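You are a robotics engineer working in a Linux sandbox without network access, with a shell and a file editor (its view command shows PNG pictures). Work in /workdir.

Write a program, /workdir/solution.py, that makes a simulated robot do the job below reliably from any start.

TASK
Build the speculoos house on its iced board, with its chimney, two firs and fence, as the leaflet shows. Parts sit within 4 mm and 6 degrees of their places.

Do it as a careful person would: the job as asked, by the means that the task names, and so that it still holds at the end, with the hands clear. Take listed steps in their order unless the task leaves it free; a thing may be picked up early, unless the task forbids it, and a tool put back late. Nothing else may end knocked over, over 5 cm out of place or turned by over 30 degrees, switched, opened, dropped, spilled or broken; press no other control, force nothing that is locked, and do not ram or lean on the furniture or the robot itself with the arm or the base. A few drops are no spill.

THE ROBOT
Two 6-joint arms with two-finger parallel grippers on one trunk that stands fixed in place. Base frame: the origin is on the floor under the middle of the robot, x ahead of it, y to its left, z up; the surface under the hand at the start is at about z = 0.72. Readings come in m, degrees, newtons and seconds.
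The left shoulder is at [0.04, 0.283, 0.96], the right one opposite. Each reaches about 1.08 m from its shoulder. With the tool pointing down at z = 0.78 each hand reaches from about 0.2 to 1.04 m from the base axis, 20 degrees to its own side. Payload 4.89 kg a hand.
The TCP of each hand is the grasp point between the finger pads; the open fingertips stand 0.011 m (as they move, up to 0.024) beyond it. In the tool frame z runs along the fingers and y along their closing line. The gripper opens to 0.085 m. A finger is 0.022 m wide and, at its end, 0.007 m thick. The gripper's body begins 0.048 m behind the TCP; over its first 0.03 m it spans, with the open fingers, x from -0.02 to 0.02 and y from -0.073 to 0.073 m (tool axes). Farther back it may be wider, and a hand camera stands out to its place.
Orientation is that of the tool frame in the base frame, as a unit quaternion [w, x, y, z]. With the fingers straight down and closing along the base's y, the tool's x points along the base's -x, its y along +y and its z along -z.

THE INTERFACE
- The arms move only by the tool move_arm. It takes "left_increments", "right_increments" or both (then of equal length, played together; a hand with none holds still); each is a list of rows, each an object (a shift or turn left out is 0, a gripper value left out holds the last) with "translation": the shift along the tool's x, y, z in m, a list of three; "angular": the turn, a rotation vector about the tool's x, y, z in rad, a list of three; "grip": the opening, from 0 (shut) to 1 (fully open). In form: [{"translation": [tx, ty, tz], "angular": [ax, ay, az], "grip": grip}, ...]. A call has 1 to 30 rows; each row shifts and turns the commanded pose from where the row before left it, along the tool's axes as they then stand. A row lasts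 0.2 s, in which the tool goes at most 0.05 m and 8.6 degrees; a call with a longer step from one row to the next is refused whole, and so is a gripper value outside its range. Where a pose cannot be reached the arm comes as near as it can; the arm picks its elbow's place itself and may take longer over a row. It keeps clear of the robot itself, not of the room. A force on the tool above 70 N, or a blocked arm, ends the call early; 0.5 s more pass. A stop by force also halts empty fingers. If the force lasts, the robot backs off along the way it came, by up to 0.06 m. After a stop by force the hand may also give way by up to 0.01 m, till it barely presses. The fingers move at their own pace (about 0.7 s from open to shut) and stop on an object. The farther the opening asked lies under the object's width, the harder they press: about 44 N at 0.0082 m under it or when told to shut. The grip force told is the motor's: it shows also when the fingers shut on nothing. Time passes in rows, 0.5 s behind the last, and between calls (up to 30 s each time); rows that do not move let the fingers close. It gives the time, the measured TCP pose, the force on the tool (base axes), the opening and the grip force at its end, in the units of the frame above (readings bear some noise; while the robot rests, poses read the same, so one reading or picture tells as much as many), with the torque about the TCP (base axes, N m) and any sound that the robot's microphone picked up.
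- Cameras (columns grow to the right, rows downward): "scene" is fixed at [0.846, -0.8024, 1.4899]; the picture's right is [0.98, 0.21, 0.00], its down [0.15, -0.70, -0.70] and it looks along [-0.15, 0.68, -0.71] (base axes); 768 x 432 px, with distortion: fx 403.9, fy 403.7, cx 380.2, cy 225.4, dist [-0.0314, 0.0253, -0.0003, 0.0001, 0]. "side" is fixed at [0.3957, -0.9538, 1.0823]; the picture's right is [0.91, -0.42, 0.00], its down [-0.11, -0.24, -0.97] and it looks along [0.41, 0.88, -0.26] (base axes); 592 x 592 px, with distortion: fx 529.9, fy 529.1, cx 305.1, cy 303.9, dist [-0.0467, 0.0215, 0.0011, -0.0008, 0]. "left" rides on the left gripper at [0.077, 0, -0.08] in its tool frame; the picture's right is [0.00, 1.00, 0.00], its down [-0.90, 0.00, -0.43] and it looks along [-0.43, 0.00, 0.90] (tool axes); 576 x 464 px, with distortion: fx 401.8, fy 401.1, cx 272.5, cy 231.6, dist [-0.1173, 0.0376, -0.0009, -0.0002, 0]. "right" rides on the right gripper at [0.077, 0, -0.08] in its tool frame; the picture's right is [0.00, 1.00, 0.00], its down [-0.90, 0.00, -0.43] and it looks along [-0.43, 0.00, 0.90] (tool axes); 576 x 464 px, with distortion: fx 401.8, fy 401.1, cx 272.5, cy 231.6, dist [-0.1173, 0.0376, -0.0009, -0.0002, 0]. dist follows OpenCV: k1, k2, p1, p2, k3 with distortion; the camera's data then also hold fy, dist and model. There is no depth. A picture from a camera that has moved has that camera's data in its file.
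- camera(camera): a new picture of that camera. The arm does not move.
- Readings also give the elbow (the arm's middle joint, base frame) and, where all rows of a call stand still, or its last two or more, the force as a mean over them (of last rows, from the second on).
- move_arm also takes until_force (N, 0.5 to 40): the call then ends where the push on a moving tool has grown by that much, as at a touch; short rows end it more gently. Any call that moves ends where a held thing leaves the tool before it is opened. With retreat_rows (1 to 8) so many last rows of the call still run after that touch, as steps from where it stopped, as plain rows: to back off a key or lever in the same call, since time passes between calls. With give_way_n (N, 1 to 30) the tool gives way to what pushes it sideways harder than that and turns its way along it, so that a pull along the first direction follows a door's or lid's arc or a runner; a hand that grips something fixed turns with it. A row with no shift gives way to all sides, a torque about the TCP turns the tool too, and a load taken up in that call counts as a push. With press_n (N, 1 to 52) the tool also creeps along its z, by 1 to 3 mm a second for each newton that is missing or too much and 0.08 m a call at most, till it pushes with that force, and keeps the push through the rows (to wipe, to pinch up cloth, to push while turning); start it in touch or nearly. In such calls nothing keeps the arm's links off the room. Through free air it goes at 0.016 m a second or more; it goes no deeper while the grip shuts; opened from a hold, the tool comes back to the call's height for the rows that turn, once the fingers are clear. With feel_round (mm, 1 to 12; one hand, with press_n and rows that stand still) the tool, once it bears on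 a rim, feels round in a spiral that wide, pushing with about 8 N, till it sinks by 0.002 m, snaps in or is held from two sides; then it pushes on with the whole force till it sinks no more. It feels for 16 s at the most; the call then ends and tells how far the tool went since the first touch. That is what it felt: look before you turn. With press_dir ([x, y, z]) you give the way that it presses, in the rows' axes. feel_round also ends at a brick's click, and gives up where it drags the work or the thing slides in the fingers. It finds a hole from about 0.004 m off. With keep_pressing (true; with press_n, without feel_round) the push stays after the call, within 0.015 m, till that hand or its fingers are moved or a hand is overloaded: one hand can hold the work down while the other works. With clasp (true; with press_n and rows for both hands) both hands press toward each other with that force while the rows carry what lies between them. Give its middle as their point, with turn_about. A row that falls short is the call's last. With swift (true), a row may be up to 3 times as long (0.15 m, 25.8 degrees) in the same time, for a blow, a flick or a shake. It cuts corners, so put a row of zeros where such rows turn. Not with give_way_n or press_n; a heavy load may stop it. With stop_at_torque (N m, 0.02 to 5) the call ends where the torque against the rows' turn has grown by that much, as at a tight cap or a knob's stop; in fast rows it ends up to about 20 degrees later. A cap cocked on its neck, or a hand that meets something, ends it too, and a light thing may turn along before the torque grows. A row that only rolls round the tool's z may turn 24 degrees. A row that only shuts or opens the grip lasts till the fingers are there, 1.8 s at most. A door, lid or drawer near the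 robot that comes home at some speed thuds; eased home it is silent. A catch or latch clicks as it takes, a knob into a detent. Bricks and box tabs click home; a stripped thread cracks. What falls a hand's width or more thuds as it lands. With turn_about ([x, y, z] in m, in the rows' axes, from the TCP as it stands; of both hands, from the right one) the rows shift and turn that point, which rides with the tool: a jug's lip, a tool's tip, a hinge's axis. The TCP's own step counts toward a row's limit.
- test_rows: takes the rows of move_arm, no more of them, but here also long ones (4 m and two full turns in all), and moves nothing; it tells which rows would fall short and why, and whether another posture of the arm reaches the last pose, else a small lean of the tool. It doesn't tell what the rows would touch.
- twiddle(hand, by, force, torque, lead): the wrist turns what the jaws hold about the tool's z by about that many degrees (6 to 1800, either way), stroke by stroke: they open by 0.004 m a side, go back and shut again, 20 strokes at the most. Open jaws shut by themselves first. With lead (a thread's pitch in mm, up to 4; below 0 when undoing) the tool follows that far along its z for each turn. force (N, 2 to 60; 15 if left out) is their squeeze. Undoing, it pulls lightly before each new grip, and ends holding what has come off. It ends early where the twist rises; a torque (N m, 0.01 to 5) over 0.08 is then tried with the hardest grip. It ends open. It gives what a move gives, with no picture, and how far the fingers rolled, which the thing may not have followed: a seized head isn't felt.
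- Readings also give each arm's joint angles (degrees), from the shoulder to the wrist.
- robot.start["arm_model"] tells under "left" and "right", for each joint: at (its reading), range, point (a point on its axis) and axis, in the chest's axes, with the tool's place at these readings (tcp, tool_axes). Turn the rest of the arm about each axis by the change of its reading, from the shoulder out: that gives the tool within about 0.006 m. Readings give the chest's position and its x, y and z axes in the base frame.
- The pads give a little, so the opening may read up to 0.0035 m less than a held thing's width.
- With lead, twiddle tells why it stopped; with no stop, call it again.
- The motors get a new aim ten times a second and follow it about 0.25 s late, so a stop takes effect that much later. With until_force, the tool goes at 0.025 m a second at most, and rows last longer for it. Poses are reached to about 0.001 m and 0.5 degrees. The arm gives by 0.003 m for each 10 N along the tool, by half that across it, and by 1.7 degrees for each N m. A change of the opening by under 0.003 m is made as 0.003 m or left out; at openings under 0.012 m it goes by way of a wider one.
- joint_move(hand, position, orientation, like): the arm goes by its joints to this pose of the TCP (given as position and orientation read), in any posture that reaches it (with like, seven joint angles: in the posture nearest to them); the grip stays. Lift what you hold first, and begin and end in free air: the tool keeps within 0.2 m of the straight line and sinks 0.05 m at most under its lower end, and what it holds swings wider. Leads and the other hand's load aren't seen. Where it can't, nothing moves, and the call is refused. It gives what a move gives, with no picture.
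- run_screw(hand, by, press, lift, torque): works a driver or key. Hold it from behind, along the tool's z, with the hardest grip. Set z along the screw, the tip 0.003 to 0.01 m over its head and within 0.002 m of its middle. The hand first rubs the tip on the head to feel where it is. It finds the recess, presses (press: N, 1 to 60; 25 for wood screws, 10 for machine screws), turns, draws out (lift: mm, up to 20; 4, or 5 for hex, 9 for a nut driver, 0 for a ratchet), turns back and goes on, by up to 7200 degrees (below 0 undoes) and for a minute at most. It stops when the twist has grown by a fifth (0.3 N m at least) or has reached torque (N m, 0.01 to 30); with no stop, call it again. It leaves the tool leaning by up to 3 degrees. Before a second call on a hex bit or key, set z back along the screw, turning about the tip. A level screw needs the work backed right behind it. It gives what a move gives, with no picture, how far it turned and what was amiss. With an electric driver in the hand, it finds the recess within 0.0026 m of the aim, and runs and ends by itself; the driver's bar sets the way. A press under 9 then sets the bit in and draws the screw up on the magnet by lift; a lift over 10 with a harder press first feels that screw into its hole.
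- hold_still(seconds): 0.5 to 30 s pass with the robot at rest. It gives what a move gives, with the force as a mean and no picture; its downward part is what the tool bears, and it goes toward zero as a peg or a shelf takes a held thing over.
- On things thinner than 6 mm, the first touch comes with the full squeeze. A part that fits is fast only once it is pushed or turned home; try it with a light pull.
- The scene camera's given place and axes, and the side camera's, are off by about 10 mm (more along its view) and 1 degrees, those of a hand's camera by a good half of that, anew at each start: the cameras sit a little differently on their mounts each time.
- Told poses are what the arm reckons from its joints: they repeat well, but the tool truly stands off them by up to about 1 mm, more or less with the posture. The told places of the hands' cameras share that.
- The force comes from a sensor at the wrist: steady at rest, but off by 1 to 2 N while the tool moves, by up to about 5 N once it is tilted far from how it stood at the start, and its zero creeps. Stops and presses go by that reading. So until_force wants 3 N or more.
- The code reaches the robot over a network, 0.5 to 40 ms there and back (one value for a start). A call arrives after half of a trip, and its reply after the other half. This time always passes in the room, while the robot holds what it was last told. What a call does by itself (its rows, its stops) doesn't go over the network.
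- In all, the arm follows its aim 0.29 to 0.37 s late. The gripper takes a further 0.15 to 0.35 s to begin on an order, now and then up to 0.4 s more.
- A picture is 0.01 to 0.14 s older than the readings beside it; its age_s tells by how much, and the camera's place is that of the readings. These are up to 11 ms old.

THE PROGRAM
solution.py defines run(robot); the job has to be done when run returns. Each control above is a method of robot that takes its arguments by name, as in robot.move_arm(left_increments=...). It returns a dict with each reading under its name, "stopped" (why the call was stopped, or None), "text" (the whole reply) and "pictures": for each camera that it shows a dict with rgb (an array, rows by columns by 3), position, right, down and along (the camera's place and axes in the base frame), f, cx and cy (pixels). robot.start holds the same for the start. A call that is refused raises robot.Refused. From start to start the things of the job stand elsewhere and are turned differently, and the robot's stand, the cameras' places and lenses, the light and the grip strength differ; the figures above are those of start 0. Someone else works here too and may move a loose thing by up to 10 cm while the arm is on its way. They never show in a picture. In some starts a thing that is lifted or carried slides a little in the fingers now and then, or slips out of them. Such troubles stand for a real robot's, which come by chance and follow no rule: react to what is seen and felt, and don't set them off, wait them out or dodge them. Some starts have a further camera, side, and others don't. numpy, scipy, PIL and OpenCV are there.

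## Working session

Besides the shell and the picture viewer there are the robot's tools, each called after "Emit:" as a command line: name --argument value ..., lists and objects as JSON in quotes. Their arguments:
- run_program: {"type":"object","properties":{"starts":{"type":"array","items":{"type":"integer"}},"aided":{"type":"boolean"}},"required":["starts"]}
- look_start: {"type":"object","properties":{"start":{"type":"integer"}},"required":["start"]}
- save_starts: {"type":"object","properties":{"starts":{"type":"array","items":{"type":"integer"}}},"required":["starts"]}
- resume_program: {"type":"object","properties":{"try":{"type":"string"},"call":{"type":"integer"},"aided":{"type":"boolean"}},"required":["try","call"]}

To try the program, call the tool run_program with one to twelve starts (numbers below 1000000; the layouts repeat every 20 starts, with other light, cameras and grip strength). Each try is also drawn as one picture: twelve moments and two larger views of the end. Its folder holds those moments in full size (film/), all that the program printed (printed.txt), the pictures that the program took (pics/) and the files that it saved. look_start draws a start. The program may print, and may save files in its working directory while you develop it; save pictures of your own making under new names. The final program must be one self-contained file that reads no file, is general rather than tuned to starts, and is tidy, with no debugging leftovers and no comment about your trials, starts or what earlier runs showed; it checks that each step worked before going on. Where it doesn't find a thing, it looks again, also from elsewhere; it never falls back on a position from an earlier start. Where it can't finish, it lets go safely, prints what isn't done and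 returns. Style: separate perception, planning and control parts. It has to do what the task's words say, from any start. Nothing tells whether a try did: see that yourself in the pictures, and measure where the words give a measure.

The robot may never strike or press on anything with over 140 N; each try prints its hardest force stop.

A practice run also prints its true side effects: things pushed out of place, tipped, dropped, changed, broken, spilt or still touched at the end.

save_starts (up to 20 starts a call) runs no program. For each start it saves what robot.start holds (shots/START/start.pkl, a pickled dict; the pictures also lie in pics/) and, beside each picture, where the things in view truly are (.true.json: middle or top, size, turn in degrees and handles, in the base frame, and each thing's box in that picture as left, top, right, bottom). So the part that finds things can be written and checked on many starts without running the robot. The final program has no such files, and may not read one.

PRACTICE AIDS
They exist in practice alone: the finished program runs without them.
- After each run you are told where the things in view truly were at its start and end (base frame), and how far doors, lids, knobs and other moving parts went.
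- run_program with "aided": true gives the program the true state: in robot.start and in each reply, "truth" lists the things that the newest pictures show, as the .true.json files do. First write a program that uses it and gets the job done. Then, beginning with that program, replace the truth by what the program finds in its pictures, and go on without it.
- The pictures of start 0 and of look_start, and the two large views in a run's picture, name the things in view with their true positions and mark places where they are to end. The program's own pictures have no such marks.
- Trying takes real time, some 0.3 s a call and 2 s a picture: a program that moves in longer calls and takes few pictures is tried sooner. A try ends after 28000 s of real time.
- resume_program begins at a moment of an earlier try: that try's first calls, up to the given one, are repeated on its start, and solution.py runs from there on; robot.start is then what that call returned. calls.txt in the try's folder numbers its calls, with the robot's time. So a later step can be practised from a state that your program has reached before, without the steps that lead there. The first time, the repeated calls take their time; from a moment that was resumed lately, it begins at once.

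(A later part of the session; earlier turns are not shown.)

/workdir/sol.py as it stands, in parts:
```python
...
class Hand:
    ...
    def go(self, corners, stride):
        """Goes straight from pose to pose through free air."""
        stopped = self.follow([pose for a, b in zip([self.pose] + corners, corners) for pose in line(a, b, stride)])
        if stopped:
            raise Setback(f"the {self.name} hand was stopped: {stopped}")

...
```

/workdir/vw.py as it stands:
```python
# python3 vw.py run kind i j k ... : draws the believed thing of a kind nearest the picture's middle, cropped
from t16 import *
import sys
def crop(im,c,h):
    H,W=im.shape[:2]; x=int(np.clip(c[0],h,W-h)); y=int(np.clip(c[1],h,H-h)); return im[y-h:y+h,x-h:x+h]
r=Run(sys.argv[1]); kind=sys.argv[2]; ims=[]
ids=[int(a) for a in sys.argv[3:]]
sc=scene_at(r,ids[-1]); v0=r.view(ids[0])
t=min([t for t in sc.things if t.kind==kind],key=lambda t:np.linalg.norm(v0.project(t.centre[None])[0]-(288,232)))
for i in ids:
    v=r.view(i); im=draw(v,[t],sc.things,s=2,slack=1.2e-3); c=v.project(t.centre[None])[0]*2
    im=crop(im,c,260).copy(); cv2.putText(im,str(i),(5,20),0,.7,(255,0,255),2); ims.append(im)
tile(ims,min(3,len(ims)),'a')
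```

```bash
cd /workdir
for s in 113 118 105 112 116; do echo == $s; grep -B16 -A2 "did not go in" runs/014_start$s/trace.txt | grep -v "measure board" | cut -c1-150 | grep -A30 "grip\|TAKE" | tail -12; done; grep -c MISSED runs/014_*/trace.txt
```

```text
== 113
 405.1    measure side wall [41, 42] [-0.1 -0.1 -0.2] [ 0.   0.  -0.1] 476/528 err [ 0. -2.  1.] tilt 0/0 yaw 0
 413.6    grip True 5.9 mm 40.8 N
 416.0    TRUE in hand side wall [ 0.7  0.2 22.3 -0.2]
 427.6    held side wall 44 [ 0.   1.9 -0. ] [-0.   0.   0.1] 34/71
 445.0    felt off [ 0.8 -0.5 26.2] dF [ 0.  -0.2  0.5] sq 9.2
 449.0    felt off [ 0.7 -0.1 25.9] dF [0.  0.1 0.9] sq 8.8
 453.0    felt off [-0.5 -0.6 25.9] dF [0.7 0.2 0.4] sq 9.1
 456.7    felt off [-0.1  0.4 26.2] dF [-0.1  0.   1. ] sq 9.0
 460.7    felt off [ 1.  -0.2 26. ] dF [0.3 0.4 0.8] sq 9.8
 460.7 SETBACK Setback the side wall did not go in
 461.8 PUT BACK
 479.3    touch off [ 0.   0.4 28. ] dF [-0.2  0.5  0.5] sq 9.4
== 118
 335.1    grip True 6.0 mm 38.8 N
 336.8    TRUE in hand side wall [-2.3 -0.6  0.6 -0. ]
 341.8    TRUE in hand side wall [-2.4  0.9  3.8 -0.3]
 347.4    held side wall 39 [-0.   0.7 -0. ] [-0.  0.  0.] 40/83
 361.6    felt off [ 0.3 -0.2 42.2] dF [-0.4 -0.1  0.7] sq 37.9
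 365.4    felt off [-0.  -0.2 42.4] dF [0.6 0.1 1.6] sq 38.0
 369.4    felt off [-0.1 -0.2 42.4] dF [-0.4  0.7  0.6] sq 37.3
 373.3    felt off [ 0.4  0.5 41.8] dF [0.7 0.7 0.9] sq 38.6
 376.9    felt off [-0.  -0.1 42.2] dF [-0.5  0.8  0.9] sq 37.8
 376.9 SETBACK Setback the side wall did not go in
 377.9 PUT BACK
 393.8    touch off [-0.3  0.1  8.4] dF [0.  0.2 1.6] sq 38.2
== 105
1053.5    TRUE in hand pointed fir [-1.   0.4  2.8  2.7]
1054.5    held pointed fir 108 [0.  0.3 0. ] [ 0.  -0.  -0.1] 21/43
1071.3    TRUE in hand pointed fir [-1.7 -0.4 -2.3 12.6]
1072.4    felt off [ 0.5  0.2 26.6] dF [-0.9 -0.2  0.6] sq 8.0
1077.5    felt off [-0.5 -0.  26. ] dF [ 0.2  1.3 -0.5] sq 8.6
1081.1    felt off [ 0.6  0.7 26.6] dF [0.3 0.1 1.3] sq 8.5
1085.0    TRUE in hand pointed fir [-1.4  0.  -3.1 14.9]
1087.1    felt off [ 0.1 -0.2 26.8] dF [0.6 0.  0.9] sq 8.3
1093.1    felt off [-0.2 -0.1 26.3] dF [0.2 1.1 0.9] sq 8.8
1093.1 SETBACK Setback the pointed fir did not go in
1094.1 PUT BACK
1114.8    touch off [ 0.3 -0.7  3.7] dF [ 0.6 -0.5  0.4] sq 8.5
== 112
 874.2    TRUE in hand pointed fir [-1.7 -0.3  2.4 -0.1]
 883.9    held pointed fir 94 [ 0.1 -0.9 -0. ] [-0.  -0.   0.1] 28/41
 897.5    TRUE in hand pointed fir [-1.   1.3 -0.8  6.6]
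 898.5    felt off [ 0.1 -0.1 37.7] dF [0.2 0.6 0.4] sq 9.7
 901.7    TRUE in hand pointed fir [-1.6  0.9 -1.4 10.7]
 903.8    felt off [-0.6 -0.  36. ] dF [-0.4  0.   0.2] sq 9.6
 910.5    felt off [ 0.3 -0.2 31.5] dF [0.9 0.1 0.6] sq 9.8
 915.6    felt off [ 0.   0.2 31. ] dF [ 0.8 -0.3  0.8] sq 9.8
 921.7    felt off [ 0.5  0.4 30.9] dF [0.6 0.2 0.7] sq 9.8
 921.7 SETBACK Setback the pointed fir did not go in
 922.7 PUT BACK
 938.7    touch off [0.7 0.1 4.4] dF [0.7 0.  0.1] sq 9.6
== 116
 922.4    grip True 5.6 mm 5.9 N
 923.9    TRUE in hand fence [-2.6  0.  18.4 -5.2]
 925.9    TRUE in hand fence [-3.2  0.1 17.9  5.9]
 931.6    held fence 98 [ 0.2 -2.2 -0. ] [ 0.  -0.  -0.1] 19/61
 938.3    felt off [ 0.1  0.5 27.6] dF [ 0.1  0.  -0.4] sq 6.4
 942.3    felt off [ 0.5 -0.3 26.8] dF [-0.7 -0.4  0.5] sq 5.9
 946.1    felt off [-0.4  0.5 28.3] dF [ 0.3  0.  -0.4] sq 6.7
 950.2    felt off [-0.3 -0.2 27.6] dF [ 0.4 -0.3  0.4] sq 6.3
 954.1    felt off [ 1.  -0.1 27.9] dF [ 0.2  0.2 -0.2] sq 6.0
 954.1 SETBACK Setback the fence did not go in
 955.1 PUT BACK
 966.6    TRUE in hand fence [-1.2 -0.4 15.3 -0.1]
runs/014_start104/trace.txt:68
runs/014_start105/trace.txt:1
runs/014_start106/trace.txt:0
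runs/014_start107/trace.txt:0
runs/014_start108/trace.txt:0
runs/014_start110/trace.txt:0
runs/014_start111/trace.txt:0
runs/014_start112/trace.txt:0
runs/014_start113/trace.txt:0
runs/014_start116/trace.txt:0
runs/014_start117/trace.txt:0
runs/014_start118/trace.txt:0
```

```bash
cd /workdir && grep -A75 "left the tool" runs/014_start104/trace.txt | head -48 | cut -c1-190; echo; grep -B4 -A6 "left the tool" runs/014_start108/trace.txt | cut -c1-190; grep -h MISSED runs/014_start1{05,06,07,08,1*}/trace.txt | head -20
```

```text
 548.4    stop stopped in row 5 (right hand): the held thing left the tool; the commanded pose is now the measured one
 550.5 SETBACK Setback the chimney slipped out of the fingers
 565.4 NOTE found # chimney [59, 60, 61] [ 440.7 -126.9  727. ] y153.4 t[-0.5 89.4]  err [-0.  2. -4.] tilt 90/90 yaw 0
 565.4    review [59, 60, 61] missed [] seated 6
 565.4 INSPECT
 586.1    measure board [62, 63, 64] [-0.6  0.3  0.8] [-0.   0.   0.1] 105/105 
 586.1    review [62, 63, 64] missed [] seated 6
 614.2 NOTE unfound # chimney [65, 66, 67] [ 440.7 -126.9  727. ] y153.4 t[-0.5 89.4]  err [-0.  2. -4.] tilt 90/90 yaw 0
 632.9 NOTE unfound # chimney [68, 69, 70] [ 440.7 -126.9  727. ] y153.4 t[-0.5 89.4]  err [-0.  2. -4.] tilt 90/90 yaw 0
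 660.0 NOTE found # chimney [71, 72, 73] [ 441.7 -128.3  731.3] y153.6 t[-0.3 89.7]  err [1. 0. 0.] tilt 90/90 yaw 1
 660.0 SETBACK Setback no hand can bring the chimney to its place
 686.9 TAKE chimney right [ 441.7 -128.3  731.3] y153.6 t[-0.3 89.7] spot [0. 1. 8.] lean 90 w36
 699.6    measure chimney [74, 75] [ 1.1 -0.9 -1.4] [-0.1 -0.7  0. ] 344/413 err [-1. -1. -1.] tilt 90/90 yaw -0
 703.8    measure chimney [76] [-0.3 -0.2  0.4] [0.4 0.5 0.3] 201/220 err [-1. -0. -1.] tilt 90/90 yaw 0
 703.8    measure chimney [74, 75, 76] [-0.2  0.1  0. ] [0.3 0.4 0.2] 544/627 err [-1. -1. -1.] tilt 90/90 yaw 0
 711.3    grip True 35.2 mm 13.3 N
 712.3    TRUE in hand chimney [-1.1 -1.1 -0.7 -0.3]
 712.3 NOTE handover # [500.  -15.6 914.4] y180.0 t[ 0. 45.]
 718.5 TAKE chimney left [499.3 -15.5 913.5] y179.8 t[-0.1 45.1] spot [ 0.  0. 32.] lean 0 w22
 734.3    measure board [77, 78] [ 2.1 -0.5  0.4] [0.  0.  0.2] 292/292 
 734.3    measure chimney [77, 78] [-1.5 -0.2  0.9] [-1.1  0.1  0.2] 259/289 err [ 1. -0. -1.] tilt 44/45 yaw -0
 740.6    measure chimney [79] [-0.8  1.6 -3.4] [ 1.3 -2.4 -0.4] 116/153 err [ 3. -3. -3.] tilt 45/45 yaw -2
 740.6    measure chimney [77, 78, 79] [0.6 0.1 0.2] [-0.  -1.2  0.3] 376/411 err [ 1.  1. -1.] tilt 44/45 yaw -1
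 748.2    grip True 21.6 mm 16.3 N
 767.9    measure board [80] [-0.  -0.8 -0.9] [-0.  -0.   0.1] 150/150 
 771.4    TRUE in hand chimney [1.9 0.9 0.  1. ]
 771.4    measure board [81] [ 0.1 -0.1  0.1] [ 0.  0. -0.] 134/134 
 771.4    held chimney 81 [ 0.  -1.9 -0. ] [ 0.  -0.   0.1] 44/117
 779.2    felt off [ 0.1 -0.1  5.9] dF [-0.3  0.1  0.6] sq 16.3
 789.1    measure board [82, 83] [-0.2 -0.  -0.2] [ 0. -0.  0.] 373/374 
 789.1    measure chimney [82, 83] [ 1.3 -1.3  0.3] [0.4 0.5 0.4] 267/334 err [ 1.  1. -1.] tilt 1/3 yaw 0
 789.1 PLACED
 798.2 TAKE forked fir right [ 623.1 -288.3  728.8] y-85.3 t[-0.  0.] spot [ 0.  0. 56.] lean 0 w7
 806.1    measure forked fir [84] [-0.2  1.3  0.1] [-0.   0.  -1.3] 181/266 err [-1. -1. -0.] tilt 0/0 yaw -1
 812.0    measure forked fir [85] [-0.  -0.1 -1.1] [ 0.  -0.  -0.1] 128/141 err [-1. -1. -1.] tilt 0/0 yaw -1
 812.0    measure forked fir [84, 85] [ 0.1 -0.2 -0.9] [-0. -0.  0.] 319/404 err [-1. -1. -1.] tilt 0/0 yaw -1
 822.4    grip True 6.8 mm 10.9 N
 824.0    TRUE in hand forked fir [ 1.2  0.7 -1.  -0.4]
 830.7    TRUE in hand forked fir [ 0.8 -0.6  3.  -0.2]
 832.5    measure board [86] [-1.5  1.6 -0.6] [ 0.  -0.  -0.4] 212/214 
 837.0    measure board [87] [ 0.  -0.1  0.5] [-0. -0.  0.] 176/176 
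 837.0    held forked fir 87 [-0.1  0.  -0. ] [-0.  0.  0.] 49/72
 845.9    felt off [ 0.1 -0.1 14.1] dF [0.1 2.  0.9] sq 10.9
 856.0    measure board [88, 89] [ 0.3  0.  -0.4] [ 0.  0. -0.] 344/344 
 856.0    measure forked fir [88, 89] [-0.2 -0.5  1.4] [ 0.  -0.  -0.2] 351/442 err [-1. -1.  0.] tilt 0/0 yaw 0
 856.0 PLACED
 856.0 TAKE forked fir right [ 674.2 -285.   728.8] y-86.5 t[-0.  0.] spot [ 0.  0. 56.] lean 0 w7
 865.8    measure forked fir [90] [ 0.3 -0.   0.5] [0.  0.  0.1] 222/297 err [-1. -1.  0.] tilt 0/0 yaw -0

 146.5    measure door gable [19] [-0.1 -0.1  0.3] [0. 0. 0.] 209/216 err [1. 2. 2.] tilt 0/0 yaw -1
 146.5    measure door gable [18, 19] [ 0.  -0.   0.1] [ 0. -0.  0.] 442/495 err [1. 2. 1.] tilt 0/0 yaw -1
 158.9    grip True 5.8 mm 31.7 N
 160.1    TRUE in hand door gable [-1.8 -0.4 10.  -0.2]
 160.1    stop stopped in row 4 (left hand): the held thing left the tool; the commanded pose is now the measured one
 161.2    touch off [ 0.1  0.1 -8.1] dF [ 0.  -0.2 -1.9] sq 5.7
 166.9 SETBACK Setback the door gable did not come free
 166.9 TAKE door gable left [725.3 189.8 744.4] y-91.1 t[ 0.  -0.2] spot [  0.   0. 100.] lean 0 w7
 173.0    measure door gable [20] [  0.2   0.  -13.2] [0.2 0.  0.1] 187/262 err [1. 2. 2.] tilt 0/0 yaw -0
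 177.4    measure door gable [21] [-0.6  0.3  0.2] [-0.  -0.  -0.2] 184/203 err [2. 2. 2.] tilt 0/0 yaw -0
 177.4    measure door gable [20, 21] [-0.1  0.2 -0.3] [-0.  -0.  -0.2] 409/465 err [2. 2. 2.] tilt 0/0 yaw -0
  74.7    MISSED pose by [-0.2 -1.5  4.4] [-0.2  0.4  0.1]
```

```bash
cd /workdir && ls runs/014_start111 runs/014_start111/film | head -30; cat runs/014_start111/printed.txt | cut -c1-300; grep -B6 -A8 "was not where" runs/014_start111/trace.txt | cut -c1-170; cat runs/014_start111/film/*.json 2>/dev/null | head -c 600
```

```text
runs/014_start111:
calls.txt
film
film.png
log.pkl
pics
printed.txt
solution.py
trace.txt

runs/014_start111/film:
00_0s.png
01_33s.png
02_81s.png
03_123s.png
04_182s.png
05_254s.png
06_404s.png
07_557s.png
08_689s.png
09_808s.png
10_998s.png
11_1141s.png

cpu 59 s, robot 1141 s, 117 pictures
 881.8    measure pointed fir [88, 89] [ 0.7 -0.1  1.3] [-0.4  0.2  0.9] 244/282 err [-1.  1.  1.] tilt 0/1 yaw 0
 881.8 PLACED
 891.8 TAKE fence left [671.6 161.  730.4] y-85.0 t[ 0. -0.] spot [-18.   0.  30.] lean 0 w7
 901.3    measure fence [90] [-1.1  1.   0. ] [0.  0.  0.8] 171/192 err [-0.  0.  1.] tilt 0/0 yaw 1
 904.5    measure fence [91] [ 1.5 -0.9 -0. ] [-0. -0.  0.] 92/169 err [-1. -1.  1.] tilt 0/0 yaw 1
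 921.0 NOTE found # fence [92, 93, 94] [672.5 161.2 729.4] y-84.3 t[-0. -0.]  err [-1. -1.  0.] tilt 0/0 yaw 1
 921.0 SETBACK Setback the fence was not where it had been
 921.0 TAKE fence left [672.5 161.2 729.4] y-84.3 t[-0. -0.] spot [-18.   0.  30.] lean 0 w7
 935.5    measure fence [95] [-1.4  0.   1.2] [0.  0.  0.1] 166/189 err [-1.  1.  2.] tilt 0/0 yaw 1
 939.7    measure fence [96] [-10.8  -0.    9.1] [1.4 8.9 0.2] 96/143 err [-2.  8. 10.] tilt 9/0 yaw 1
 939.7    measure fence [95, 96] [ 0.5  0.3 -0. ] [ 0.  -0.  -0.1] 287/367 err [-0.  0.  1.] tilt 0/0 yaw 1
 948.6    grip True 6.8 mm 5.9 N
 950.3    TRUE in hand fence [-0.1 -0.8  1.  -0.2]
 956.1    measure board [97] [0.5 3.1 0.3] [0.  0.  0.1] 104/104 
 959.8    measure board [98] [-0.5  2.2  1.3] [0.  0.  1.2] 256/479 
```

View /workdir/runs/014_start111/film.png

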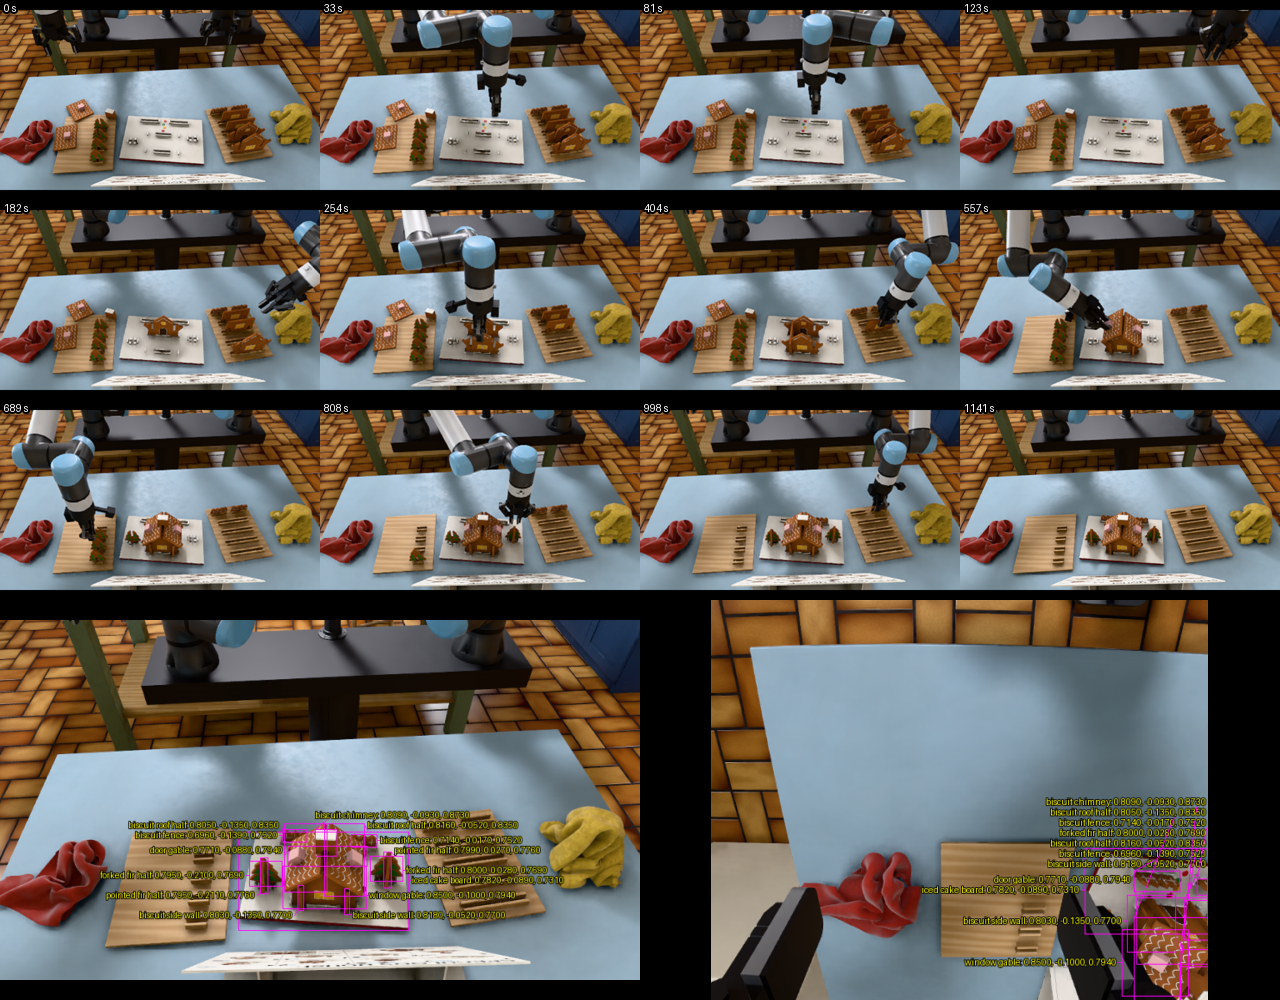

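```bash
cd /workdir && python3 vw.py 014_start111 fence 90 91 && cp v/a.png v/a1.png && python3 vw.py 014_start111 fence 95 96 && cp v/a.png v/a2.png && python3 vw.py 014_start118 fence 98 99 && cp v/a.png v/a3.png && python3 -c "
from PIL import Image; import numpy as np
Image.fromarray(np.vstack([np.array(Image.open(f'v/a{i}.png')) for i in (1,2,3)])).save('v/a.png')"
```

```text
(no output)
```

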